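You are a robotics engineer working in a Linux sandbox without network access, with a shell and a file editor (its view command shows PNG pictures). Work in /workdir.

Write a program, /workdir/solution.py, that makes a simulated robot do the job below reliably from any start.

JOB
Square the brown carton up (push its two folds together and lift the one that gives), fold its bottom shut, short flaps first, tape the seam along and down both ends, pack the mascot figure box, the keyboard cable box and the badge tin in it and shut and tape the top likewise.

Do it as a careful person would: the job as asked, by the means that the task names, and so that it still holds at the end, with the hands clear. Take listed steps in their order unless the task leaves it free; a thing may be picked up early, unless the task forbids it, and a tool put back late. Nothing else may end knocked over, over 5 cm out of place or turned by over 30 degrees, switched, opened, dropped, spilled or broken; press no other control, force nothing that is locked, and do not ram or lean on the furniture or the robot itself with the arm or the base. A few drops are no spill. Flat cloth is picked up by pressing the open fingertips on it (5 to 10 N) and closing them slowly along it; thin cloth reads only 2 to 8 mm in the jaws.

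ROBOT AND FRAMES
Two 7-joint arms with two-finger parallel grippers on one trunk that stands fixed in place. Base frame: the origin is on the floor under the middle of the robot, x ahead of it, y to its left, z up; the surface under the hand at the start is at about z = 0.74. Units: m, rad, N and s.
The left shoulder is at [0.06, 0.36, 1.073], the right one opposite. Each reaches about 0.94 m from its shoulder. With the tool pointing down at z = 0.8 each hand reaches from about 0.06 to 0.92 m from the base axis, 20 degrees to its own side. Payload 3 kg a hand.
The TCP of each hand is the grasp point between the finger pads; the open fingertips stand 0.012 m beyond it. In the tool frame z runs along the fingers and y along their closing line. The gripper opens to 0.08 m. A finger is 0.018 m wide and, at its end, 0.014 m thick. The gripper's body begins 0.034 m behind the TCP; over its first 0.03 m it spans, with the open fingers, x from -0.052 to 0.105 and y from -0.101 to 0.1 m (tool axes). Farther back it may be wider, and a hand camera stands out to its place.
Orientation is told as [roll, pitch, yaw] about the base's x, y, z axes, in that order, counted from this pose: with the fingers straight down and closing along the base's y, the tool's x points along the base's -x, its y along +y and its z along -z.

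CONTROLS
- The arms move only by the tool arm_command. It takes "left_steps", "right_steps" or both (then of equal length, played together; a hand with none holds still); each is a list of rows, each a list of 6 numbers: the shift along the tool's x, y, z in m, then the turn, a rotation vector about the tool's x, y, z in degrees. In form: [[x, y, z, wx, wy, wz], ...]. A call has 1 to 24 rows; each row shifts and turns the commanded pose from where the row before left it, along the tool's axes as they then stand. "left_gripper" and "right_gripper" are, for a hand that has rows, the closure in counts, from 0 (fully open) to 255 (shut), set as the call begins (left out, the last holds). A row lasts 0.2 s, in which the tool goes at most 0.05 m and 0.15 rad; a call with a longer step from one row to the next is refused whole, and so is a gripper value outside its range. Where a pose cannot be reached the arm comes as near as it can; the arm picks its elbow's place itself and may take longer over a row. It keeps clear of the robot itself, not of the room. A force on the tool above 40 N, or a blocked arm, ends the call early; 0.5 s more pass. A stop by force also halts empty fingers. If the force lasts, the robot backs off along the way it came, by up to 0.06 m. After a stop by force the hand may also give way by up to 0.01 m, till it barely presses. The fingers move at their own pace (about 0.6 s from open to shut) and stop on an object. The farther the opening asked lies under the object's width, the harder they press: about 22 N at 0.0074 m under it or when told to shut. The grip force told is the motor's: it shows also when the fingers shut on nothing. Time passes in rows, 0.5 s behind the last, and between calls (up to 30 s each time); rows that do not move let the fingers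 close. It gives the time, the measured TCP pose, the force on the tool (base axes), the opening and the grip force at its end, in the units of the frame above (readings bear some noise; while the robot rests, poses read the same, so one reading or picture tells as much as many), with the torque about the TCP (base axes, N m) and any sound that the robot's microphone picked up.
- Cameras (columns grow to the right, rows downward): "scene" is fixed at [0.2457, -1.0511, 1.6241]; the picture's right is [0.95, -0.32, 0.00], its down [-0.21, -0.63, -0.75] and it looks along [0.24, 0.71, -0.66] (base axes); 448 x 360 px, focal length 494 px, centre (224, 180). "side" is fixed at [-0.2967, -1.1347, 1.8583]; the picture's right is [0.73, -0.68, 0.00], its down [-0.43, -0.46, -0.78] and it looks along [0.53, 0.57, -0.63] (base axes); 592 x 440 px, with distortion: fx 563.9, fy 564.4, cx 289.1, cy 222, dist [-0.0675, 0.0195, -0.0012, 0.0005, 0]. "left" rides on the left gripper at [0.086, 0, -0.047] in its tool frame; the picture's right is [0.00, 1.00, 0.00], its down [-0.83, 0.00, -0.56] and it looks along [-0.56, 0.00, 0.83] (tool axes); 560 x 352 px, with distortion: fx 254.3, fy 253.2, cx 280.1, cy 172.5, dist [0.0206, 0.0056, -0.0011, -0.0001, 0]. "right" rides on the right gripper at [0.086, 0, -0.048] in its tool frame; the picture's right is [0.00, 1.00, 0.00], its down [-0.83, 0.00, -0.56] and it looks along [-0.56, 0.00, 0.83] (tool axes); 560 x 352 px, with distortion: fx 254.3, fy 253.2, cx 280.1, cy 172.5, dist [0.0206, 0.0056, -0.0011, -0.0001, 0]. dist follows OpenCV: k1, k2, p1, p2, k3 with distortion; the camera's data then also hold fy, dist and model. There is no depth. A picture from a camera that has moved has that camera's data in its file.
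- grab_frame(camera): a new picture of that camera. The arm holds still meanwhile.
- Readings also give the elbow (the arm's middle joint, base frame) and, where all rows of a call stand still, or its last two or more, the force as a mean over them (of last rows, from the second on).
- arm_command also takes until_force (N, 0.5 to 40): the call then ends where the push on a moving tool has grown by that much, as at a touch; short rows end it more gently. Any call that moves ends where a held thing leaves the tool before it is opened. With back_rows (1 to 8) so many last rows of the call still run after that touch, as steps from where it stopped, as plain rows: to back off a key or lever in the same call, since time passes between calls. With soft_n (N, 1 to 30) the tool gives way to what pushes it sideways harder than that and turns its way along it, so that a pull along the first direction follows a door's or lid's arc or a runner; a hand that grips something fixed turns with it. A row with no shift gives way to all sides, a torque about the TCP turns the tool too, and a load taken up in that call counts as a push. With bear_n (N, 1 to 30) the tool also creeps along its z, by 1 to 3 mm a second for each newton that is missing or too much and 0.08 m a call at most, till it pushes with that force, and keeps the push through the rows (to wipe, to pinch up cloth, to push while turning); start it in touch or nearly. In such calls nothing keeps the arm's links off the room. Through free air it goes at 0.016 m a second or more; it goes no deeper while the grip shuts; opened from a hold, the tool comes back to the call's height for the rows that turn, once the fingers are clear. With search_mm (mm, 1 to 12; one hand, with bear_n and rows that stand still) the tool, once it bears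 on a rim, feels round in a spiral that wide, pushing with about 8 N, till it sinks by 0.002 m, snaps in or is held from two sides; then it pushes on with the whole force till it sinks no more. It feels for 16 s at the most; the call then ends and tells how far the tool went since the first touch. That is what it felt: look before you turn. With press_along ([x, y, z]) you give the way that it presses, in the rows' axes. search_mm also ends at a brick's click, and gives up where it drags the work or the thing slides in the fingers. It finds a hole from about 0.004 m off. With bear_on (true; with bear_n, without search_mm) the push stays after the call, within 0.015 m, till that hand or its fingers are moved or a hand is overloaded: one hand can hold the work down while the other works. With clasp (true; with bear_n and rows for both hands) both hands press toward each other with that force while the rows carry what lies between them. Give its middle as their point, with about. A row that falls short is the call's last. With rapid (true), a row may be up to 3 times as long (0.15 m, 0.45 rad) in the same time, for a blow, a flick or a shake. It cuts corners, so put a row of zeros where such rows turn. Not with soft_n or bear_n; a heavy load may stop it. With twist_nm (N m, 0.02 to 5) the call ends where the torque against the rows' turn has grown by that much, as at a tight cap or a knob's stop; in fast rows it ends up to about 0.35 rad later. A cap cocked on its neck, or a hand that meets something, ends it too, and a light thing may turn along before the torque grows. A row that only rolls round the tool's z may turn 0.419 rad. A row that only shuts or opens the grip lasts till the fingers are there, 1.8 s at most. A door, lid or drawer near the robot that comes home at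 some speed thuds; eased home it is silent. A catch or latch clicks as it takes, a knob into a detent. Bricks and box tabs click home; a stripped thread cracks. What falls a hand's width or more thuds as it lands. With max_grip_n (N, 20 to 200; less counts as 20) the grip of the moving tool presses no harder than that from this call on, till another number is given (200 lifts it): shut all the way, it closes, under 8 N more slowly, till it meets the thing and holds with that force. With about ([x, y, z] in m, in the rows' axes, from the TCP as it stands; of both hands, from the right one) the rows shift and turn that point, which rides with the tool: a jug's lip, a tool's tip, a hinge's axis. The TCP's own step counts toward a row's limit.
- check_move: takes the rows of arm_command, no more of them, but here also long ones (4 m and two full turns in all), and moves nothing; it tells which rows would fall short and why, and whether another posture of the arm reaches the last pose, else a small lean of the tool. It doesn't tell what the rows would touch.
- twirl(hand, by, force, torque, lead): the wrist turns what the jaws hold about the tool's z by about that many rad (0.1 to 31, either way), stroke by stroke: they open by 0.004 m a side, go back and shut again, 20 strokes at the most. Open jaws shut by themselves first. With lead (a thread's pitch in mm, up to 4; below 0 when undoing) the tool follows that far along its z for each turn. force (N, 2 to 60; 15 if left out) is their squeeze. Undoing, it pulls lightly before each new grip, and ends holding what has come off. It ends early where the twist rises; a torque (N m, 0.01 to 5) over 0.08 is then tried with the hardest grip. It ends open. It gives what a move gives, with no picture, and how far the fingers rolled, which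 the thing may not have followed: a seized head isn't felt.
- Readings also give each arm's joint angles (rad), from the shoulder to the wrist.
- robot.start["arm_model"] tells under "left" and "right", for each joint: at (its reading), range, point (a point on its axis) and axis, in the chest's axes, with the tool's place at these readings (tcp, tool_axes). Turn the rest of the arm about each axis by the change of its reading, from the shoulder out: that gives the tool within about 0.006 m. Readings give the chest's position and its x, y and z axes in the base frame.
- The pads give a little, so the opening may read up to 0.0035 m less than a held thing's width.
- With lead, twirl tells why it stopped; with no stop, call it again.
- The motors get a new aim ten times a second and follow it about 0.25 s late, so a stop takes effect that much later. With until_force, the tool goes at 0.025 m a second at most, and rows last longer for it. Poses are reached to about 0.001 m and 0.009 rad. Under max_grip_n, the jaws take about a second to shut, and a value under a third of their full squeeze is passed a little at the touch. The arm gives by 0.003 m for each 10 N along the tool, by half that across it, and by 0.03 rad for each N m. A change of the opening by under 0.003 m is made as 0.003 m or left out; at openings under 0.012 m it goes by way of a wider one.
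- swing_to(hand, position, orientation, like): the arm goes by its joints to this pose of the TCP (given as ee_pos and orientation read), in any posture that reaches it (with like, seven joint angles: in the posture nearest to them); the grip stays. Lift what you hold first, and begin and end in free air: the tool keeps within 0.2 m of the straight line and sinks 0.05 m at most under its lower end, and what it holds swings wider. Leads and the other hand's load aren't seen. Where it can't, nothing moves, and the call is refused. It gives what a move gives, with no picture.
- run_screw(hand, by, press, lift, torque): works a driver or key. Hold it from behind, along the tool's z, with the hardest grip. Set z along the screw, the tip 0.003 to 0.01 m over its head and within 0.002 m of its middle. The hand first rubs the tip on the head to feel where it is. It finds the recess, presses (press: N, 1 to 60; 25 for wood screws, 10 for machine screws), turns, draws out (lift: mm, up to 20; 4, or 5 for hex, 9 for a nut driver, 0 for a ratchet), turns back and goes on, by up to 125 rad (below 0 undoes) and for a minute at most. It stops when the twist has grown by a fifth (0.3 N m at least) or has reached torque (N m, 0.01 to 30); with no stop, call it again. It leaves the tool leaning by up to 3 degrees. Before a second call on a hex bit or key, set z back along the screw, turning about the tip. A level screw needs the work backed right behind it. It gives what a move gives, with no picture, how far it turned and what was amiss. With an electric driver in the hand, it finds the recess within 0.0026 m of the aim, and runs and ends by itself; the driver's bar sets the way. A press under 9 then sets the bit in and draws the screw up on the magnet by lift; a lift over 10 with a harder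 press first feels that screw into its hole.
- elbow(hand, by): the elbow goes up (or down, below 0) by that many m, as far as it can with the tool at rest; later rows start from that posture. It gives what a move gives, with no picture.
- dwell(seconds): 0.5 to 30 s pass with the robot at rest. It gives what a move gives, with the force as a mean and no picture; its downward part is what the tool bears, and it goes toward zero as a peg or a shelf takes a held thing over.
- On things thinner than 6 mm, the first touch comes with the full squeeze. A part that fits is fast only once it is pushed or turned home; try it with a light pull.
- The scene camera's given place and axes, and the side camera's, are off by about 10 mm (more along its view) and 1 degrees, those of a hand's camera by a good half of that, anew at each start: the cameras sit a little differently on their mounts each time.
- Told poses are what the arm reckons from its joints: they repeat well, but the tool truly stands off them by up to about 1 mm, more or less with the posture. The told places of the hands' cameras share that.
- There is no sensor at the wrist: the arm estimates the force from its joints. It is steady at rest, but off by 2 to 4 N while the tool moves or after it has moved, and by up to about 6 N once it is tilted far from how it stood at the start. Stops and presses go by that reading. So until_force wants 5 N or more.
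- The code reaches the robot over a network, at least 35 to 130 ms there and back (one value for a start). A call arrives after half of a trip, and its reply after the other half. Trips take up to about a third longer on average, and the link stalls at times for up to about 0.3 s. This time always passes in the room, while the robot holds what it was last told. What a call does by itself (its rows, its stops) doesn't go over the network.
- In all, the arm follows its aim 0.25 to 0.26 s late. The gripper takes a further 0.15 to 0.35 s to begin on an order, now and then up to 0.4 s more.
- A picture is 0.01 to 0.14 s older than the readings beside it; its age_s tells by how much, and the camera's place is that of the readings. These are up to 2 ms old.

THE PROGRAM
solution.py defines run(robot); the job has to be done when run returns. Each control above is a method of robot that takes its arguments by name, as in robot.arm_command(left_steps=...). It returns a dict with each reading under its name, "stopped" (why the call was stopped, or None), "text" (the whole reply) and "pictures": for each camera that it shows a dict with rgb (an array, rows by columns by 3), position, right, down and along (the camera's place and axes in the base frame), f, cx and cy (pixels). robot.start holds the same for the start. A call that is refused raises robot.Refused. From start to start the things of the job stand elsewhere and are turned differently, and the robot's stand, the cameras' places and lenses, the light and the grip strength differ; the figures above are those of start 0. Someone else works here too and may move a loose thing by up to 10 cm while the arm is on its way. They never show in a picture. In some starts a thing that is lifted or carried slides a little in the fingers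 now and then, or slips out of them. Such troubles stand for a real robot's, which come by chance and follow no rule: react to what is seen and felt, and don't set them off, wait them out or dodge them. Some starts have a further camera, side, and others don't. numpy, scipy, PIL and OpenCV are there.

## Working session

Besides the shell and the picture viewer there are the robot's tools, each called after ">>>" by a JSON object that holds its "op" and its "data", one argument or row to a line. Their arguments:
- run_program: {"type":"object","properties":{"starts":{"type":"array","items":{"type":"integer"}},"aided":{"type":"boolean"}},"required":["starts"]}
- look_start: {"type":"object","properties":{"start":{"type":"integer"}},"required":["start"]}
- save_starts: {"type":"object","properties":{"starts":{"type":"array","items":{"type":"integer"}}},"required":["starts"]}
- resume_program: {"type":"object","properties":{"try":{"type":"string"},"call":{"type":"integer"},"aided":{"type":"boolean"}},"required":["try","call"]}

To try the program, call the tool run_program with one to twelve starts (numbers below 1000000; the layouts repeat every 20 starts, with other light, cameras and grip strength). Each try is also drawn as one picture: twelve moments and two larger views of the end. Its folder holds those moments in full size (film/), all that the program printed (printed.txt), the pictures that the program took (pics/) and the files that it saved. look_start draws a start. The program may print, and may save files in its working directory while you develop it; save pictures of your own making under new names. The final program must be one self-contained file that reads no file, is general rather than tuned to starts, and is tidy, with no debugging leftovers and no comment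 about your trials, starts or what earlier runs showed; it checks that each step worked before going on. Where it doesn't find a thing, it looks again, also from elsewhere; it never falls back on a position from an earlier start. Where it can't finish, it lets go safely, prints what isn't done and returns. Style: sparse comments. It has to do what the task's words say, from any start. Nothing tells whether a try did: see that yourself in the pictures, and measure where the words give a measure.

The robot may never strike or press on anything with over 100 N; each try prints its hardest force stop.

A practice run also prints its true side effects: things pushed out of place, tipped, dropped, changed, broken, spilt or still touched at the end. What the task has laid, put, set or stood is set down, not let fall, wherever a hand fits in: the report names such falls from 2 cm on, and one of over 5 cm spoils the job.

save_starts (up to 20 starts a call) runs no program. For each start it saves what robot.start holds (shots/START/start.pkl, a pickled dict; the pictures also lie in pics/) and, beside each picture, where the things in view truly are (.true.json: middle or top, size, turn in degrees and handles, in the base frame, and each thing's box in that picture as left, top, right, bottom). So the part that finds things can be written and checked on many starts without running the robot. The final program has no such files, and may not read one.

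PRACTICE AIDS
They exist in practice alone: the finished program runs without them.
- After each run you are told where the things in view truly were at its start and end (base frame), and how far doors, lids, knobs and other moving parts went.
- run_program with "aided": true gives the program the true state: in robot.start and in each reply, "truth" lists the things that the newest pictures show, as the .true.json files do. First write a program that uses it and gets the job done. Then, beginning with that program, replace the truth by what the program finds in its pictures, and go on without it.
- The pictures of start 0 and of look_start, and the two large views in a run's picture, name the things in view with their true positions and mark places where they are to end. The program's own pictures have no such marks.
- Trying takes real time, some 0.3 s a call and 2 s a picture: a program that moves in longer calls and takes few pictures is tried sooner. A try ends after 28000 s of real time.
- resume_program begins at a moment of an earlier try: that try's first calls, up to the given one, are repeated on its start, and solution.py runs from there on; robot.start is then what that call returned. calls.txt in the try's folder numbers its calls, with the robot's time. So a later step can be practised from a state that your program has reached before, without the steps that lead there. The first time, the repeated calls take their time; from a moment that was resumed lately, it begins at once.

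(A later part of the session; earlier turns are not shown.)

```bash
cd /workdir && sed -n 420,830p src/steps.py
```

```text
            self.gun = gun = self.spot('tape gun', self.gun, look, find_gun)
            if gun.rest == 'plate' and not self.gun_out and gun.gap(self.gun_home) > 0.03:
                self.gun_home = gun
            self.gun_out = gun.rest != 'plate' or gun.gap(self.gun_home) > 0.03
            if not self.gun_out:
                return
            if gun.rest == 'nose':
                self.rock_gun()
            else:
                self.fetch_gun()
        raise Trouble('the tape gun is not back in its place')

    def rock_gun(self):
        """Presses the raised handle down, so that the tape gun rocks from its nose onto its tail."""
        gun, R = self.gun, down(wrap(self.gun.yaw, 180))
        self.arms.travel(right=(gun.at(-0.05, 0, 0.245), R), grip={'right': SHUT})
        self.arms.move(0.008, right=(gun.at(-0.175, 0, 0.117), R), until_force=15, must=False)

    def fetch_gun(self):
        """Carries the fallen tape gun to its place, and turns it a quarter toward lying on its plate if it does not."""
        arms, gun, home, rest = self.arms, self.gun, self.gun_home, RESTS[self.gun.rest]
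        (hold, width), wrist = GUN_GRIPS[gun.rest], None if gun.rest == 'tail' else GUN_WRIST
        goal = {'plate': gun_resting(home, -0.006), 'hub': gun_on_roll(home, -0.012),
                'tail': gun_resting(home.moved(0, 0.04, 16), -0.012, (46, rest[1], 0.057))}[gun.rest]
        # with its handle turned away it is in reach only for an upright hand, which brings it back as it lies
        if wrist and abs(wrap(gun.yaw)) > 50:
            hold, wrist, goal = (hold[0], rot(X, rest[0]) @ lean(-X, 0)), None, gun_resting(home, -0.006, rest)

        def come_down(pose, wrist):
            above, near, there = (shifted(compose(pose, hold), z * Z) for z in (0.12, 0.055, 0))
            arms.travel(wrist, right=above)
            return (arms.move(0.02, right=near, until_force=15, must=False)
                    and arms.move(0.005, right=there, until_force=10, must=False))

        arms.grip(right=counts(width + 0.025))
        reached = come_down(gun_resting(gun, 0, rest), wrist)
        if reached:
            arms.grip(right=SHUT)
        note('fetch', gun.rest, arms.width('right'))
        if reached and arms.holds('right', width):
            self.gun = home
            if gun.rest == 'hub' and wrist:
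                arms.travel(right=PARKED['right'])
            come_down(goal, wrist if gun.rest == 'plate' else None)
            note('fetched', (arms.pose('right')[0] - home.at()) * 1000)
        arms.grip(right=counts(width + 0.025))
        arms.move(0.02, right=shifted(arms.aim['right'], -0.05 * arms.aim['right'][1][:, 2]))

    def measure_hold(self, sag=0):
        """Tells whether the tape gun is still in the fingers much as it was taken."""
        found = self.arms.holds('right', HANDLE_WIDTH) and find_hold(self.shoot('right')[0], self.arms.pose('right'))
        if found:
            self.hold = on_handle(*found, sag)
        note('HOLD', sag, found)
        return found and abs(found[0] - GUN_LEAN) < 14 and np.linalg.norm(found[1]) < 0.009

    def take_gun(self):
        arms, swivel = self.arms, 0.3
        for _ in range(6):
            self.look_at_gun()
            self.hold = on_handle(GUN_LEAN)
            arms.travel(right=PARKED['right'])
            arms.swing('right', compose(gun_resting(self.gun, 0.14), on_handle(GUN_LEAN + 16)), GUN_WRIST, swivel)
            arms.move(right=self.with_gun(gun_resting(self.gun, 0.04)), grip={'right': counts(0.042)})
            note('wrist', vec(*arms.now['right_joint angles']))
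            # with the wrist bent the other way, the arm cannot roll along the seam
            if arms.now['right_joint angles'][5] < -0.12:
                swivel += 0.3
                continue
            if arms.move(0.008, right=self.with_gun(gun_resting(self.gun)), until_force=12, must=False):
                arms.grip(right=SHUT)
                if self.measure_hold():
                    self.gun_out = True
                    if arms.move(0.02, right=self.with_gun(gun_resting(self.gun, 0.06)), must=False):
                        return
                arms.grip(right=counts(0.042))
        raise Trouble('the tape gun cannot be picked up')

    def gun_path(self):
        """Hand poses from above the gun's place to where it hangs beside the carton's right end."""
        (start, R), (goal, goal_R) = self.with_gun(gun_resting(self.gun_home, 0.06), rolling(self.box, *HOVER))
        turn = Rotation.from_matrix(goal_R @ R.T).as_rotvec()
        turn -= 2 * np.pi * unit(turn) * (turn @ R[:, 2] > 0)
        return [(start + k * (goal - start) + 4 * k * (1 - k) * vec(0, -0.06, 0.04),
                 Rotation.from_rotvec(k * turn).as_matrix() @ R) for k in np.linspace(0, 1, 25)]

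    def return_gun(self):
        arms, home, path = self.arms, self.gun_home, self.gun_path()
        for _ in range(3):
            way = path[np.argmin([angle_between(pose, arms.aim['right']) for pose in path])::-1]
            if not arms.holds('right', HANDLE_WIDTH) or arms.move(0.03, right=way, must=False):
                break
        if arms.holds('right', HANDLE_WIDTH):
            self.measure_hold()
            arms.move(0.02, right=self.with_gun(gun_resting(home, 0.06), gun_resting(home, 0.018)), until_force=12, must=False)
            arms.move(0.004, right=self.with_gun(gun_resting(home, -0.008)), until_force=8, must=False)
            note('laid', (arms.pose('right')[0] - home.at()) * 1000)
            arms.grip(right=counts(0.042))
        self.let_go('right')
        self.look_at_gun()
        arms.travel(right=PARKED['right'])

    def hold_seam(self):
        """Presses the long flaps down with the left hand, unless the carton is no longer where it was."""
        arms, box, rim = self.arms, self.box, RIM[self.box.up]
        arms.travel(left=on_seam(box, rim, 0.05, 0.065), grip={'left': OPEN})
        if self.moved_to(box, self.carton_finder(box.up), 'right'):
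            return False
        for height, opening in ((0.028, 0.08), (0.014, 0.06)):
            arms.move(0.006, left=on_seam(box, rim, 0.05, height), grip={'left': counts(opening)})
        self.press_seam()
        return True

    def press_seam(self):
        arms = self.arms
        arms.move(0.006, left=on_seam(self.box, RIM[self.box.up], 0.05, -0.008), grip={'left': counts(0.045)})
        note('held', arms.lag('left') * 1000)
        check(0.004 < arms.lag('left')[2] < 0.012 and arms.force('left')[2] > 5, 'the long flaps are not pressed flat')

    def lay_strip(self, deeper):
        """Tapes from half way down the right end wall to beyond the middle of the seam."""
        arms, box, rim = self.arms, self.box, RIM[self.box.up]
        keys, seam, unloaded = [HOVER], 0.0035 - deeper, arms.width('right')

        def roll(step, *more, **options):
            path = [rolling(box, *key) for key in ramp([keys[-1], *more], (0.05, 0.05, 5))[1:]]
            arms.move(step, right=self.with_gun(*path), **options)
            keys.extend(more)
            note('roll', vec(*more[-1]) * (1000, 1000, 1), arms.heard, arms.lag('right') * 1000, arms.width('right') * 1000)
            check(arms.holds('right', HANDLE_WIDTH), 'the tape gun has slipped out')

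        try:
            for wall in (-0.114, -0.1115, -0.109):
                roll(0.03, (-0.137, -0.048, -48), until_force=15)
                arms.heard = ''
                roll(0.005, (wall, -0.048, -48), (wall, -0.03, -48))
                if 'rip' in arms.heard:
                    break
                roll(0.01, (-0.137, -0.03, -48))
            else:
                raise Trouble('the tape does not take')
            roll(0.008, (wall, -0.006, -48), (wall, 0.001, -42))
            for before, edge in ((-0.111, 0.0055), (-0.118, 0.0085), (-0.119, 0.011), (-0.12, 0.014), (-0.12, 0.017)):
                roll(0.004, (before, edge, -30), (-0.105, edge, -22))
                # a roller that is caught on the edge holds the hand back and pries the fingers apart
                if arms.lag('right') @ box.u > -0.002 and arms.width('right') < unloaded + 0.001:
                    break
                seam += 0.0005
            else:
                raise Trouble('the roller does not get over the edge')
            roll(0.004, (-0.103, 0.0055, -21), (-0.098, seam, -19))
            roll(0.006, (-0.05, seam, -18))
            arms.move(0.012, left=[on_seam(box, rim, s, h) for s, h in ((0.05, 0.008), (0.092, 0.008), (0.092, -0.005))])
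            roll(0.01, (0.03, seam, -18))
        finally:
            arms.heard = ''
            arms.move(0.02, right=shifted(arms.aim['right'], 0.03 * Z - 0.02 * box.u))
            arms.move(0.03, right=self.with_gun(rolling(box, keys[-1][0] - 0.02, 0.06, -20), rolling(box, *HOVER)))
        note('parted', arms.heard)

    def tape_right_end(self, deeper):
        arms = self.arms
        if not self.hold_seam():
            return
        self.take_gun()
        try:
            arms.move(0.03, right=self.gun_path())
            self.press_seam()
            if self.measure_hold(2):
                self.lay_strip(deeper)
                self.state = 'shut'
        finally:
            if arms.aim['left'][0][2] < CLEAR:
                arms.move(left=[shifted(arms.aim['left'], 0.035 * Z), shifted(arms.aim['left'], 0.13 * Z + 0.05 * self.box.u)])
            self.return_gun()

    def tape(self, end):
        """Lays a strip from each end, turning the carton round in between; the two overlap in the middle."""
        if self.gun_out:
            self.look_at_gun()
        self.look_at_box(end)
        for half_turn in (0, -180):
            self.turn_for_taping(half_turn)
            strips = 0
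            while not self.confirm(shows_tape, 2 if strips else 1):
                check(strips < 4, 'the tape does not cover the seam')
                self.turn_for_taping()
                self.tape_right_end(0.0007 * strips)
                self.look_at_box(end)
                strips += 1
            self.state = 'shut'

    # ------------------------------------------------------------ turning over

    def quarter_turn(self, start, goal, corners, rolls):
        """Turns the carton about the line between its clasped end walls; corners are (v, z) from that line."""
        arms = self.arms

        def height(turn):
            return max(-v * sin(turn) - z * cos(turn) for v, z in corners)

        def hands(k, lift, left_gap=-0.005, right_gap=None):
            return clasp(start.toward(goal, k), height(90 * k) + lift, rolls[0] + k * (rolls[1] - rolls[0]),
                         left_gap, left_gap if right_gap is None else right_gap)

        if arms.aim['left'][0][2] > CLEAR - 0.05:
            arms.travel(CLASP_WRIST, left=hands(0, 0.12, 0.03)['left'])
            arms.travel(RIGHT_WRIST, right=hands(0, 0.12, 0.03)['right'])
        arms.play([hands(0, 0.1, 0.03), hands(0, 0.04, 0.018)], grip={'left': counts(0.05), 'right': SHUT})
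        arms.play([hands(0, 0, 0.012)], 0.015)
        arms.play([hands(0, 0, 0.004, 0.012), hands(0, 0, -0.004, 0.012), hands(0, 0, -0.009, -0.001)], 0.004)
        start = start.moved(-0.004)
        note('clasp', *[arms.lag(h) * 1000 for h in HANDS])
        check(arms.pressed_apart(start.u) > 0.004, 'the carton is not between the hands')
        arms.play([hands(0, 0.006), hands(0, 0.014)]
                  + [hands(k, 0.014 + 0.02 * sin(180 * k)) for k in np.linspace(0.05, 1, 20)], 0.03)
        note('turned', *[arms.lag(h) * 1000 for h in HANDS])
        arms.play([hands(1, 0), hands(1, 0, 0.004)], 0.004)
        arms.play([hands(1, 0.003, 0.012), hands(1, 0.05, 0.018), hands(1, 0.12, 0.03)])

    def turn_over(self):
        """Tips the carton onto its near wall, then onto its taped bottom."""
        tall = RIM['bottom'] + 0.007
        for _ in range(4):
            self.look_at_box(*sorted(('bottom', 'side', 'top'), key=lambda up: up != self.box.up))
            if self.box.up == 'top':
                return
            upright = self.free_spot(outline(END, FACE), [clasp(ORIGIN.moved(0, -RISING[1]), RISING[0], 0, 0.012, 0.012)],
                                     (0.11, 0.33), Place(0.48, self.box.y, 91))
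            side = self.box
            if self.box.up == 'bottom':
                self.turn(90 - self.box.yaw, self.box, lambda slack: True)
                side = self.free_spot(outline(END, tall / 2) + tall / 2 * Y,
                                      [clasp(ORIGIN.moved(0, TIPPING[0]), FACE + TIPPING[1], 45, 0.012, 0.012),
                                       clasp(ORIGIN.moved(0, RISING[0]), FACE + RISING[1], -90, 0.012, 0.012)],
                                      (0.17, 0.38), upright.moved(0, -0.06))
                self.quarter_turn(self.box.moved(0, TIPPING[1]), side.moved(0, TIPPING[0]),
                                  [(v - TIPPING[1], TIPPING[0] - z) for v in (-FACE, FACE) for z in (0, tall)], (-45, 45))
                self.box = Place(side.x, side.y, side.yaw, up='side')
            self.quarter_turn(side.moved(0, RISING[0]), upright.moved(0, -RISING[1]),
                              [(v - RISING[0], z - RISING[1]) for v in (0, tall) for z in (-FACE, FACE)], (-90, 0))
            self.box, self.state = Place(upright.x, upright.y, upright.yaw, up='top'), 'open'
        raise Trouble('the carton does not stand on its bottom')

    # ------------------------------------------------------------ packing

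    def grasp_heading(self, name, item):
        """The farther away a thing lies, the more the wrist leans toward the robot."""
        if 'tin' in name:
            return np.interp(item.x, (0.55, 0.7), (130, 10))
        handy = np.interp(item.x, (0.55, 0.75), (55, 165))
        return handy + wrap(item.yaw - handy, 180)

    def best_grasp(self, name):
        item, (slant, depth) = self.items[name], GRASPS[name]
        return on_item(item, slant, depth + 0.85 * (item.size[2] - ITEMS[name][2]), self.grasp_heading(name, item))

    def above_grasp(self, name):
        p, R = self.best_grasp(name)
        return vec(np.clip(p[0], 0.42, 0.72), p[1], TABLE + 0.27), R

    def push_clear(self, name):
        """Pushes a thing away from what stands where the fingers have to go; tells whether that was needed."""
        arms, item, (p, R) = self.arms, self.items[name], self.best_grasp(name)
        others = [solid(self.box, (2 * END, 2 * FACE, RIM['top'] + FLAP))] + self.solids(name)
        grasp = np.vstack([hand_points((p, R)), p + lattice((-0.009, -0.05, 0), (0.009, 0.05, TIP), 0.01) @ R.T])
        body = spread(outline(*vec(*item.size[:2]) / 2), item.spot)[0] + 0.015 * Z

        def behind(quarter, pushed):
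            way = heading(item.yaw + 90 * quarter)
            face = item.at(z=item.base + item.size[2] - 0.008) + (pushed - item.size[quarter % 2] / 2) * way
            return touching(face, -way, down(wrap(bearing(way) + 45, 180) - 45))

        def gap(quarter, pushed):
            shift, hand = pushed * heading(item.yaw + 90 * quarter), hand_points(behind(quarter, -0.006))
            return min(0.006, distance(grasp + shift, others).min(),
                       0.005 + distance(np.vstack([body + shift, hand]), others).min())

        pushes = [(quarter, far) for quarter in range(4) for far in np.arange(0.008, 0.05, 0.004)]
        quarter, far = max(pushes, key=lambda push: gap(*push) - 0.04 * push[1])
        note('push', distance(grasp, others).min() * 1000, quarter, far, gap(quarter, far) * 1000)
        if distance(grasp, others).min() > min(0.001, gap(quarter, far) - 0.004):
            return False
        start = behind(quarter, -0.006)
        arms.move(grip={'left': counts(0.016)}, left=[shifted(start, z * Z) for z in (0.2, 0.05)])
        if arms.move(0.008, left=start, until_force=8, must=False):
            arms.move(0.005, left=behind(quarter, far), until_force=12, must=False)
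        note('pushed', (arms.pose('left')[0] - start[0]) * 1000)
        arms.move(0.01, left=shifted(arms.aim['left'], 0.02 * Z - 0.004 * heading(item.yaw + 90 * quarter)))
        return True

    def pick(self, name):
        arms = self.arms

        def look(item, higher):
            self.arms.travel(grip={'left': counts(0.072)}, left=(
                vec(np.clip(item.x, 0.42, 0.72), item.y, TABLE + 0.27 + 2 * higher),
                lean(heading(self.grasp_heading(name, item)), -15)))
            return self.shoot('left')

        def find(*where):
            return find_item(*where, name, self.tray)

        for _ in range(6):
            self.items[name] = item = self.spot(name, self.items[name], look, find)
            if self.push_clear(name):
                continue
            p, R = self.best_grasp(name)
            arms.move(left=[self.above_grasp(name), (p + 0.09 * Z, R)])
            if self.moved_to(item, find, 'left'):
                continue
            arms.move(left=(p + 0.035 * Z, R))
            if arms.move(0.008, left=(p, R), until_force=12, must=False):
                arms.grip(left=SHUT)
                if abs(arms.width('left') - item.size[1]) < 0.005:
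                    arms.move(0.03, left=[(p + 0.06 * Z, R), self.above_grasp(name)], must=False)
                    note('picked', name, arms.width('left'))
                    if arms.holds('left', item.size[1]):
                        return self.lifted.append(name)
                arms.grip(left=counts(0.072))
        raise Trouble(f'the {name} cannot be picked up')

    def put_in(self, name):
        """Lowers what the left hand holds into the carton until it touches; puts it back if it does not get down."""
        arms, (tilt, along, least) = self.arms, SETTINGS[name]
        (p, R), above = self.best_grasp(name), self.above_grasp(name)
        turned = (above[0] + 0.04 * Z, down(-60) if p[1] > self.box.y + 0.1 else R)

        def inside(height):
            return in_box(self.box, tilt, along, height)

        def carried(*poses):
            arms.move(left=list(poses), must=False)
            return arms.holds('left', self.items[name].size[1])

        if not carried(turned, inside(0.31)):
            return
        for force in (7, 11, 15):
            self.box = self.moved_to(self.box, self.carton_finder('top'), 'right') or self.box
            if not carried(inside(0.31), inside(0.23)):
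                return
            arms.move(0.005, left=inside(0.07), until_force=force, must=False)
            height = arms.pose('left')[0][2] - TABLE
            note('placed', name, (arms.pose('left')[0] - self.box.at()) * 1000)
            if least * (self.lifted.count(name) < 3) < height < 0.115:
                arms.grip(left=counts(0.068))
                return arms.move(0.025, left=inside(0.26))
            arms.move(0.025, left=inside(0.31))
            if height < 0.115:
                break
        arms.move(left=[turned, above, (p + 0.06 * Z, R), (p + 0.03 * Z, R)])
        arms.move(0.005, left=(p - 0.01 * Z, R), until_force=7, must=False)
        arms.grip(left=counts(0.072))

    def pack(self, name):
        for _ in range(5):
            self.look_at_box('top')
            if name in self.lifted and self.confirm(partial(shows_inside, ITEM_COLOURS[name]), 2):
                return self.items.pop(name)
            self.bring_home(0.012 * (len(self.items) < len(ITEMS)))
            self.arms.travel(right=viewing(self.box.at(-0.24, 0.17, 0.43), self.box.at(-0.05, 0, 0.12), 15))
            self.pick(name)
            self.put_in(name)
        raise Trouble(f'the {name} is not in the carton')

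    # ------------------------------------------------------------ the whole

    def let_go(self, *hands):
        """Sets down what a hand may carry, opens the fingers and takes the hand up."""
        arms = self.arms
        for h in hands:
            if arms.width(h) > 0.01 and arms.now[h + '_grasp_force'] > 10:
                arms.move(0.005, **{h: (vec(*arms.aim[h][0][:2], TABLE + 0.02), arms.aim[h][1])}, until_force=8, must=False)
            arms.move(grip={h: counts(min(max(arms.width(h) + 0.02, 0.04), 0.08))}, **{h: [arms.aim[h]] * 2}, must=False)
        low = [h for h in hands if arms.aim[h][0][2] < CLEAR]
        if low:
            arms.move(0.01, must=False, **{h: shifted(arms.aim[h], 0.01 * Z - 0.03 * arms.aim[h][1][:, 2]) for h in low})
            arms.rise(*low)

    def steps(self):
        return [('find the things', self.survey), ('square the carton up', self.square_up),
                ('fold the bottom shut', partial(self.fold, 'bottom')), ('tape the bottom', partial(self.tape, 'bottom')),
                ('turn the carton over', self.turn_over), *[(f'pack the {name}', partial(self.pack, name)) for name in ITEMS],
                ('fold the top shut', partial(self.fold, 'top')), ('tape the top', partial(self.tape, 'top')),
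                ('take the hands away', partial(self.arms.travel, **PARKED))]

    def attempt(self, name, step):
        for _ in range(5):
            try:
                step()
                return True
            except (Trouble, ValueError, cv2.error) as trouble:
                print(f'An attempt to {name} failed: {trouble}')
                note('TROUBLE', trouble)
                self.let_go(*HANDS)
        return False


def run(robot):
    job = Job(robot)
    steps = job.steps()
    for k, (name, step) in enumerate(steps):
        if not job.attempt(name, step):
            print('Not done:', '; '.join(name for name, _ in steps[k:]))
            return
    print('Done')
```

>>> {"op": "run_program", "data": {
  "starts": [132,133,135,136,139,140,142,143,144,145,146,147]
}}

```text
start 132: the program ran to its end; ended at 1043 s after 649 calls; force stops 0; side effects: none; picture: runs/102_start132/film.png
truly, at the start (base frame, m): brown carton middle [0.418, -0.16, 0.742], turned -94.0 degrees; mascot figure box middle [0.502, 0.095, 0.767], turned -73.0 degrees; brown carton inside top [0.374, -0.157, 0.818], turned -94.0 degrees; keyboard cable box middle [0.409, 0.074, 0.762], turned -77.0 degrees; badge tin middle [0.316, 0.053, 0.761], turned -77.0 degrees; brown carton back top flap middle [0.498, -0.315, 0.751], turned to 0.0 degrees (shut 90.0, open 0.0); brown carton right top flap middle [0.492, -0.345, 0.744], turned to -0.0 degrees (shut 90.0, open 0.0); carton leaflet middle [0.778, -0.253, 0.873], turned -73.0 degrees; purple lead middle [0.555, 0.295, 0.743]; brown carton back wall middle [0.409, -0.31, 0.751], turned to 178.0 degrees (shut 90.0, open 0.0); blue lead middle [0.634, 0.295, 0.743]; brown carton right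 wall middle [0.407, -0.34, 0.744], turned to 2.0 degrees (shut 90.0, open 0.0); brown carton front top flap middle [0.507, -0.166, 0.742], turned to 0.0 degrees (shut 90.0, open 0.0); red tape gun middle [0.43, -0.527, 0.769], turned 8.0 degrees; prize board middle [0.409, 0.074, 0.743], turned -77.0 degrees; brown carton left top flap middle [0.505, -0.135, 0.748], turned to 0.0 degrees (shut 90.0, open 0.0)
truly, at the end (base frame, m): brown carton middle [0.539, -0.104, 0.792], turned -57.0 degrees; mascot figure box middle [0.476, -0.118, 0.767], turned -147.0 degrees; brown carton inside top [0.475, -0.146, 0.748], turned -57.0 degrees; keyboard cable box middle [0.51, -0.161, 0.763], turned -147.0 degrees; badge tin middle [0.509, -0.124, 0.801], turned -175.0 degrees; red tape gun middle [0.432, -0.526, 0.769], turned 8.0 degrees; purple lead middle [0.555, 0.295, 0.743]; prize board middle [0.409, 0.074, 0.743], turned -77.0 degrees; purple plug middle [0.534, 0.434, 0.745], turned 0.0 degrees; brown carton right top flap middle [0.512, -0.204, 0.839], turned to 90.0 degrees (shut 90.0, open 0.0); blue lead middle [0.634, 0.295, 0.743]; purple t-shirt middle [0.663, -0.712, 0.784], its own corners (two of the hem, then the upper outer ends) [[0.655, -0.618, 0.743], [0.681, -0.722, 0.742], [0.534, -0.631, 0.752], [0.722, -0.643, 0.741]], the middle of its top edge [0.631, -0.822, 0.745], 12% lying open; brown carton right wall middle [0.533, -0.236, 0.792], turned to 89.8 degrees (shut 90.0, open 0.0); purple plug middle [0.576, 0.434, 0.745], turned 0.0 degrees; brown carton left top flap middle [0.438, -0.088, 0.839], turned to 90.0 degrees (shut 90.0, open 0.0); brown carton left wall middle [0.417, -0.056, 0.792], turned to 89.8 degrees (shut 90.0, open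 0.0)
truly, parts that move: brown carton back top flap turns from 90 (shut) to 0 (open) degrees: 0 at the start, -1.1 to 90.3 on the way, 90.3 at the end; brown carton right top flap turns from 90 (shut) to 0 (open) degrees: -0 at the start, -0.4 to 117.2 on the way, 90 at the end; brown carton back wall turns from 90 (shut) to 0 (open) degrees: 178 at the start, 45 to 178 on the way, 90.2 at the end; brown carton right wall turns from 90 (shut) to 0 (open) degrees: 2 at the start, 2 to 135 on the way, 89.8 at the end; brown carton front top flap turns from 90 (shut) to 0 (open) degrees: 0 at the start, -2.1 to 90.3 on the way, 90.3 at the end; brown carton left top flap turns from 90 (shut) to 0 (open) degrees: 0 at the start, -4.4 to 124.2 on the way, 90 at the end; brown carton back bottom flap turns from 90 (shut) to 0 (open) degrees: 0 at the start, 0 to 90.3 on the way, 90 at the end; brown carton right bottom flap turns from 90 (shut) to 0 (open) degrees: -0 at the start, -0 to 124.4 on the way, 89.7 at the end
Done

start 133: the program ran to its end; ended at 1057 s after 628 calls; force stops 0; side effects: none; picture: runs/102_start133/film.png
truly, at the start (base frame, m): brown carton middle [0.551, -0.074, 0.742], turned -97.0 degrees; mascot figure box middle [0.48, 0.305, 0.767], turned 4.0 degrees; brown carton inside top [0.507, -0.069, 0.818], turned -97.0 degrees; keyboard cable box middle [0.481, 0.21, 0.762], turned 0.0 degrees; badge tin middle [0.482, 0.115, 0.761], turned 0.0 degrees; brown carton back top flap middle [0.622, -0.233, 0.751], turned to 0.0 degrees (shut 90.0, open 0.0); brown carton back wall middle [0.534, -0.223, 0.751], turned to 178.0 degrees (shut 90.0, open 0.0); brown carton right wall middle [0.531, -0.253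, 0.744], turned to 2.0 degrees (shut 90.0, open 0.0); red tape gun middle [0.547, -0.426, 0.769], turned 9.0 degrees; brown carton back bottom flap middle [0.446, -0.212, 0.751], turned to 0.0 degrees (shut 90.0, open 0.0); brown carton right bottom flap middle [0.446, -0.243, 0.744], turned to -0.0 degrees (shut 90.0, open 0.0); carton leaflet middle [0.873, -0.236, 0.873], turned -74.0 degrees; brown carton front top flap middle [0.64, -0.084, 0.742], turned to 0.0 degrees (shut 90.0, open 0.0); brown carton left top flap middle [0.639, -0.054, 0.748], turned to 0.0 degrees (shut 90.0, open 0.0); brown carton left wall middle [0.555, -0.044, 0.748], turned to 2.0 degrees (shut 90.0, open 0.0); prize board middle [0.481, 0.21, 0.743], turned 0.0 degrees
truly, at the end (base frame, m): brown carton middle [0.565, -0.057, 0.792], turned -57.0 degrees; mascot figure box middle [0.502, -0.071, 0.767], turned 33.0 degrees; brown carton inside top [0.501, -0.099, 0.748], turned -57.0 degrees; keyboard cable box middle [0.537, -0.115, 0.763], turned 33.0 degrees; badge tin middle [0.541, -0.091, 0.798], turned -96.0 degrees; prize board middle [0.481, 0.21, 0.743], turned 0.0 degrees; red tape gun middle [0.548, -0.424, 0.769], turned 9.0 degrees; brown carton left top flap middle [0.463, -0.042, 0.839], turned to 90.0 degrees (shut 90.0, open 0.0); brown carton left wall middle [0.443, -0.01, 0.792], turned to 89.9 degrees (shut 90.0, open 0.0); brown carton front top flap middle [0.533, -0.078, 0.843], turned to 90.3 degrees (shut 90.0, open 0.0); purple t-shirt middle [0.763, -0.612, 0.784], its own corners (two of the hem, then the upper outer ends) [[0.755, -0.518, 0.743], [0.781, -0.622, 0.742], [0.634, -0.531, 0.752], [0.822, -0.543, 0.741]], the middle of its top edge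 [0.731, -0.722, 0.745], 12% lying open; purple lead middle [0.655, 0.395, 0.743]; brown carton right top flap middle [0.538, -0.157, 0.839], turned to 90.0 degrees (shut 90.0, open 0.0); brown carton back top flap middle [0.468, -0.12, 0.843], turned to 90.3 degrees (shut 90.0, open 0.0); brown carton left bottom flap middle [0.463, -0.042, 0.745], turned to 89.7 degrees (shut 90.0, open 0.0); brown carton right wall middle [0.559, -0.189, 0.792], turned to 89.9 degrees (shut 90.0, open 0.0)
truly, parts that move: brown carton back top flap turns from 90 (shut) to 0 (open) degrees: 0 at the start, -0.5 to 90.3 on the way, 90.3 at the end; brown carton back wall turns from 90 (shut) to 0 (open) degrees: 178 at the start, 45 to 178 on the way, 90.1 at the end; brown carton right wall turns from 90 (shut) to 0 (open) degrees: 2 at the start, 2 to 135 on the way, 89.9 at the end; brown carton back bottom flap turns from 90 (shut) to 0 (open) degrees: 0 at the start, -0.1 to 90.3 on the way, 90 at the end; brown carton right bottom flap turns from 90 (shut) to 0 (open) degrees: -0 at the start, -0 to 124.8 on the way, 89.7 at the end; brown carton front top flap turns from 90 (shut) to 0 (open) degrees: 0 at the start, -2 to 90.3 on the way, 90.3 at the end; brown carton left top flap turns from 90 (shut) to 0 (open) degrees: 0 at the start, -4.6 to 126.7 on the way, 90 at the end; brown carton left wall turns from 90 (shut) to 0 (open) degrees: 2 at the start, 2 to 135 on the way, 89.9 at the end
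Done

start 135: the program ran to its end; ended at 1079 s after 663 calls; force stops 0; side effects: none; picture: runs/102_start135/film.png
truly, at the start (base frame, m): brown carton middle [0.398, -0.161, 0.742], turned -6.0 degrees; mascot figure box middle [0.406, 0.229, 0.767], turned 11.0 degrees; brown carton inside top [0.393, -0.206, 0.818], turned -6.0 degrees; keyboard cable box middle [0.419, 0.135, 0.762], turned 7.0 degrees; badge tin middle [0.431, 0.04, 0.761], turned 7.0 degrees; red tape gun middle [0.43, -0.49, 0.769], turned -1.0 degrees; brown carton back bottom flap middle [0.538, -0.266, 0.751], turned to 0.0 degrees (shut 90.0, open 0.0); brown carton front bottom flap middle [0.389, -0.25, 0.742], turned to 0.0 degrees (shut 90.0, open 0.0); brown carton left bottom flap middle [0.359, -0.243, 0.748], turned to 0.0 degrees (shut 90.0, open 0.0); prize board middle [0.419, 0.135, 0.743], turned 7.0 degrees; brown carton back wall middle [0.547, -0.178, 0.751], turned to 178.0 degrees (shut 90.0, open 0.0); brown carton back top flap middle [0.557, -0.089, 0.751], turned to 0.0 degrees (shut 90.0, open 0.0); carton leaflet middle [0.776, -0.274, 0.873], turned -106.0 degrees; purple lead middle [0.555, 0.295, 0.743]; brown carton left wall middle [0.368, -0.158, 0.748], turned to 2.0 degrees (shut 90.0, open 0.0); blue lead middle [0.634, 0.295, 0.743]
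truly, at the end (base frame, m): brown carton middle [0.552, -0.135, 0.792], turned -57.0 degrees; mascot figure box middle [0.489, -0.15, 0.767], turned 33.0 degrees; brown carton inside top [0.487, -0.177, 0.748], turned -57.0 degrees; keyboard cable box middle [0.523, -0.194, 0.763], turned 31.0 degrees; badge tin middle [0.53, -0.171, 0.798], turned -93.0 degrees; red tape gun middle [0.432, -0.488, 0.769], turned 0.0 degrees; prize board middle [0.419, 0.135, 0.743], turned 7.0 degrees; purple lead middle [0.555, 0.295, 0.743]; brown carton right top flap middle [0.525, -0.235, 0.839], turned to 90.0 degrees (shut 90.0, open 0.0); brown carton right wall middle [0.545, -0.267, 0.792], turned to 89.9 degrees (shut 90.0, open 0.0); brown carton back top flap middle [0.455, -0.198, 0.843], turned to 90.3 degrees (shut 90.0, open 0.0); blue lead middle [0.634, 0.295, 0.743]; purple t-shirt middle [0.663, -0.711, 0.784], its own corners (two of the hem, then the upper outer ends) [[0.655, -0.618, 0.743], [0.681, -0.722, 0.742], [0.534, -0.631, 0.752], [0.722, -0.643, 0.741]], the middle of its top edge [0.631, -0.822, 0.745], 12% lying open; brown carton back wall middle [0.423, -0.219, 0.792], turned to 90.1 degrees (shut 90.0, open 0.0); blue plug middle [0.614, 0.445, 0.747], turned 0.0 degrees; brown carton front top flap middle [0.52, -0.156, 0.843], turned to 90.3 degrees (shut 90.0, open 0.0)
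truly, parts that move: brown carton back bottom flap turns from 90 (shut) to 0 (open) degrees: 0 at the start, 0 to 90.3 on the way, 90 at the end; brown carton front bottom flap turns from 90 (shut) to 0 (open) degrees: 0 at the start, -2.1 to 90.3 on the way, 90 at the end; brown carton left bottom flap turns from 90 (shut) to 0 (open) degrees: 0 at the start, 0 to 120.3 on the way, 89.7 at the end; brown carton back wall turns from 90 (shut) to 0 (open) degrees: 178 at the start, 45 to 178 on the way, 90.1 at the end; brown carton back top flap turns from 90 (shut) to 0 (open) degrees: 0 at the start, -0.2 to 90.3 on the way, 90.3 at the end; brown carton left wall turns from 90 (shut) to 0 (open) degrees: 2 at the start, 2 to 135 on the way, 89.9 at the end; brown carton front top flap turns from 90 (shut) to 0 (open) degrees: 0 at the start, -2 to 90.3 on the way, 90.3 at the end; brown carton right bottom flap turns from 90 (shut) to 0 (open) degrees: -0 at the start, -0.1 to 123.9 on the way, 89.7 at the end
Done

start 136: the program ran to its end; ended at 1215 s after 715 calls; force stops 0; side effects: none; picture: runs/102_start136/film.png
truly, at the start (base frame, m): brown carton middle [0.485, -0.023, 0.742], turned -76.0 degrees; mascot figure box middle [0.478, 0.212, 0.767], turned 87.0 degrees; brown carton inside top [0.442, -0.034, 0.818], turned -76.0 degrees; keyboard cable box middle [0.572, 0.202, 0.762], turned 84.0 degrees; badge tin middle [0.667, 0.191, 0.761], turned 84.0 degrees; carton leaflet middle [0.842, -0.131, 0.873], turned -77.0 degrees; brown carton back top flap middle [0.607, -0.148, 0.751], turned to 0.0 degrees (shut 90.0, open 0.0); brown carton right top flap middle [0.61, -0.179, 0.744], turned to -0.0 degrees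 (shut 90.0, open 0.0); brown carton back wall middle [0.52, -0.169, 0.751], turned to 178.0 degrees (shut 90.0, open 0.0); brown carton front top flap middle [0.572, -0.003, 0.742], turned to 0.0 degrees (shut 90.0, open 0.0); purple lead middle [0.605, 0.445, 0.743]; red tape gun middle [0.484, -0.36, 0.769], turned 15.0 degrees; brown carton back bottom flap middle [0.434, -0.19, 0.751], turned to 0.0 degrees (shut 90.0, open 0.0); brown carton left top flap middle [0.561, 0.026, 0.748], turned to 0.0 degrees (shut 90.0, open 0.0); prize board middle [0.572, 0.202, 0.743], turned 84.0 degrees; blue lead middle [0.684, 0.445, 0.743]
truly, at the end (base frame, m): brown carton middle [0.391, -0.066, 0.792], turned 123.0 degrees; mascot figure box middle [0.454, 0.005, 0.767], turned 33.0 degrees; brown carton inside top [0.455, -0.024, 0.748], turned 123.0 degrees; keyboard cable box middle [0.491, -0.042, 0.763], turned 31.0 degrees; badge tin middle [0.499, -0.014, 0.798], turned 75.0 degrees; brown carton right top flap middle [0.418, 0.034, 0.839], turned to 90.0 degrees (shut 90.0, open 0.0); brown carton right wall middle [0.397, 0.066, 0.792], turned to 89.9 degrees (shut 90.0, open 0.0); brown carton back top flap middle [0.488, -0.003, 0.843], turned to 90.3 degrees (shut 90.0, open 0.0); red tape gun middle [0.486, -0.36, 0.769], turned 16.0 degrees; prize board middle [0.572, 0.202, 0.743], turned 84.0 degrees; brown carton front top flap middle [0.423, -0.045, 0.843], turned to 90.3 degrees (shut 90.0, open 0.0); brown carton back wall middle [0.52, 0.018, 0.792], turned to 90.1 degrees (shut 90.0, open 0.0); purple t-shirt middle [0.713, -0.561, 0.784], its own corners (two of the hem, then the upper outer ends) [[0.705, -0.468, 0.743], [0.731, -0.572,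 0.742], [0.584, -0.481, 0.752], [0.772, -0.493, 0.741]], the middle of its top edge [0.681, -0.672, 0.745], 12% lying open; brown carton left top flap middle [0.493, -0.081, 0.839], turned to 90.0 degrees (shut 90.0, open 0.0); brown carton back bottom flap middle [0.488, -0.003, 0.742], turned to 90.0 degrees (shut 90.0, open 0.0); purple lead middle [0.605, 0.445, 0.743]
truly, parts that move: brown carton back top flap turns from 90 (shut) to 0 (open) degrees: 0 at the start, -2.1 to 90.3 on the way, 90.3 at the end; brown carton right top flap turns from 90 (shut) to 0 (open) degrees: -0 at the start, -3.5 to 118.8 on the way, 90 at the end; brown carton back wall turns from 90 (shut) to 0 (open) degrees: 178 at the start, 45 to 178 on the way, 90.1 at the end; brown carton front top flap turns from 90 (shut) to 0 (open) degrees: 0 at the start, -0.9 to 90.3 on the way, 90.3 at the end; brown carton back bottom flap turns from 90 (shut) to 0 (open) degrees: 0 at the start, 0 to 90.3 on the way, 90 at the end; brown carton left top flap turns from 90 (shut) to 0 (open) degrees: 0 at the start, -0.6 to 112.5 on the way, 90 at the end; brown carton left wall turns from 90 (shut) to 0 (open) degrees: 2 at the start, 2 to 135 on the way, 89.9 at the end; brown carton left bottom flap turns from 90 (shut) to 0 (open) degrees: 0 at the start, 0 to 123.1 on the way, 89.7 at the end
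An attempt to tape the bottom failed: stopped in row 10 (right hand): the held thing left the tool; the commanded pose is now the measured one
Done

start 139: the program ran to its end; ended at 1044 s after 624 calls; force stops 0; side effects: none; picture: runs/102_start139/film.png
truly, at the start (base frame, m): brown carton middle [0.477, -0.087, 0.742], turned -90.0 degrees; mascot figure box middle [0.513, 0.292, 0.767], turned -17.0 degrees; brown carton inside top [0.433, -0.086, 0.818], turned -90.0 degrees; keyboard cable box middle [0.479, 0.203, 0.762], turned -21.0 degrees; badge tin middle [0.445, 0.114, 0.761], turned -21.0 degrees; brown carton back top flap middle [0.566, -0.237, 0.751], turned to 0.0 degrees (shut 90.0, open 0.0); brown carton back wall middle [0.477, -0.236, 0.751], turned to 178.0 degrees (shut 90.0, open 0.0); brown carton right top flap middle [0.562, -0.267, 0.744], turned to -0.0 degrees (shut 90.0, open 0.0); brown carton right wall middle [0.477, -0.267, 0.744], turned to 2.0 degrees (shut 90.0, open 0.0); prize board middle [0.479, 0.203, 0.743], turned -21.0 degrees; brown carton front top flap middle [0.566, -0.087, 0.742], turned to 0.0 degrees (shut 90.0, open 0.0); brown carton left top flap middle [0.562, -0.057, 0.748], turned to 0.0 degrees (shut 90.0, open 0.0); brown carton left wall middle [0.477, -0.056, 0.748], turned to 2.0 degrees (shut 90.0, open 0.0); brown carton back bottom flap middle [0.388, -0.236, 0.751], turned to 0.0 degrees (shut 90.0, open 0.0); brown carton right bottom flap middle [0.392, -0.266, 0.744], turned to -0.0 degrees (shut 90.0, open 0.0); brown carton front bottom flap middle [0.389, -0.086, 0.742], turned to 0.0 degrees (shut 90.0, open 0.0)
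truly, at the end (base frame, m): brown carton middle [0.541, -0.085, 0.792], turned -57.0 degrees; mascot figure box middle [0.478, -0.099, 0.767], turned 33.0 degrees; brown carton inside top [0.476, -0.126, 0.748], turned -57.0 degrees; keyboard cable box middle [0.512, -0.144, 0.763], turned 31.0 degrees; badge tin middle [0.519, -0.12, 0.798], turned -121.0 degrees; red tape gun middle [0.531, -0.456, 0.769], turned 10.0 degrees; prize board middle [0.479, 0.203, 0.743], turned -21.0 degrees; brown carton left top flap middle [0.439, -0.069, 0.839], turned to 90.0 degrees (shut 90.0, open 0.0); brown carton left wall middle [0.418, -0.037, 0.792], turned to 89.9 degrees (shut 90.0, open 0.0); brown carton right top flap middle [0.514, -0.184, 0.839], turned to 90.0 degrees (shut 90.0, open 0.0); purple lead middle [0.655, 0.345, 0.743]; brown carton right wall middle [0.534, -0.216, 0.792], turned to 89.9 degrees (shut 90.0, open 0.0); brown carton front top flap middle [0.509, -0.106, 0.843], turned to 90.3 degrees (shut 90.0, open 0.0); brown carton back top flap middle [0.444, -0.148, 0.843], turned to 90.3 degrees (shut 90.0, open 0.0); purple t-shirt middle [0.763, -0.661, 0.784], its own corners (two of the hem, then the upper outer ends) [[0.755, -0.568, 0.743], [0.781, -0.672, 0.742], [0.634, -0.581, 0.752], [0.822, -0.593, 0.741]], the middle of its top edge [0.731, -0.772, 0.745], 12% lying open
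truly, parts that move: brown carton back top flap turns from 90 (shut) to 0 (open) degrees: 0 at the start, -0.3 to 90.3 on the way, 90.3 at the end; brown carton back wall turns from 90 (shut) to 0 (open) degrees: 178 at the start, 45 to 178 on the way, 90.1 at the end; brown carton right top flap turns from 90 (shut) to 0 (open) degrees: -0 at the start, -0.7 to 111.9 on the way, 90 at the end; brown carton right wall turns from 90 (shut) to 0 (open) degrees: 2 at the start, 2 to 135 on the way, 89.9 at the end; brown carton front top flap turns from 90 (shut) to 0 (open) degrees: 0 at the start, -2.1 to 90.3 on the way, 90.3 at the end; brown carton left top flap turns from 90 (shut) to 0 (open) degrees: 0 at the start, -3.6 to 121 on the way, 90 at the end; brown carton left wall turns from 90 (shut) to 0 (open) degrees: 2 at the start, 2 to 135 on the way, 89.9 at the end; brown carton back bottom flap turns from 90 (shut) to 0 (open) degrees: 0 at the start, 0 to 90.3 on the way, 90 at the end
Done

start 140: the program ran to its end; ended at 1107 s after 650 calls; force stops 0; side effects: none; picture: runs/102_start140/film.png
truly, at the start (base frame, m): brown carton middle [0.515, -0.175, 0.742], turned -90.0 degrees; mascot figure box middle [0.445, 0.006, 0.767], turned 174.0 degrees; brown carton inside top [0.47, -0.175, 0.818], turned -90.0 degrees; keyboard cable box middle [0.461, 0.1, 0.762], turned 170.0 degrees; badge tin middle [0.477, 0.194, 0.761], turned 170.0 degrees; brown carton back bottom flap middle [0.426, -0.325, 0.751], turned to 0.0 degrees (shut 90.0, open 0.0); brown carton back wall middle [0.515, -0.325, 0.751], turned to 178.0 degrees (shut 90.0, open 0.0); brown carton right bottom flap middle [0.43, -0.355, 0.744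], turned to -0.0 degrees (shut 90.0, open 0.0); brown carton right wall middle [0.515, -0.355, 0.744], turned to 2.0 degrees (shut 90.0, open 0.0); purple lead middle [0.655, 0.295, 0.743]; brown carton front bottom flap middle [0.426, -0.175, 0.742], turned to 0.0 degrees (shut 90.0, open 0.0); brown carton left bottom flap middle [0.43, -0.145, 0.748], turned to 0.0 degrees (shut 90.0, open 0.0); brown carton left wall middle [0.515, -0.145, 0.748], turned to 2.0 degrees (shut 90.0, open 0.0); brown carton back top flap middle [0.604, -0.325, 0.751], turned to 0.0 degrees (shut 90.0, open 0.0); blue lead middle [0.734, 0.295, 0.743]; brown carton right top flap middle [0.6, -0.355, 0.744], turned to -0.0 degrees (shut 90.0, open 0.0)
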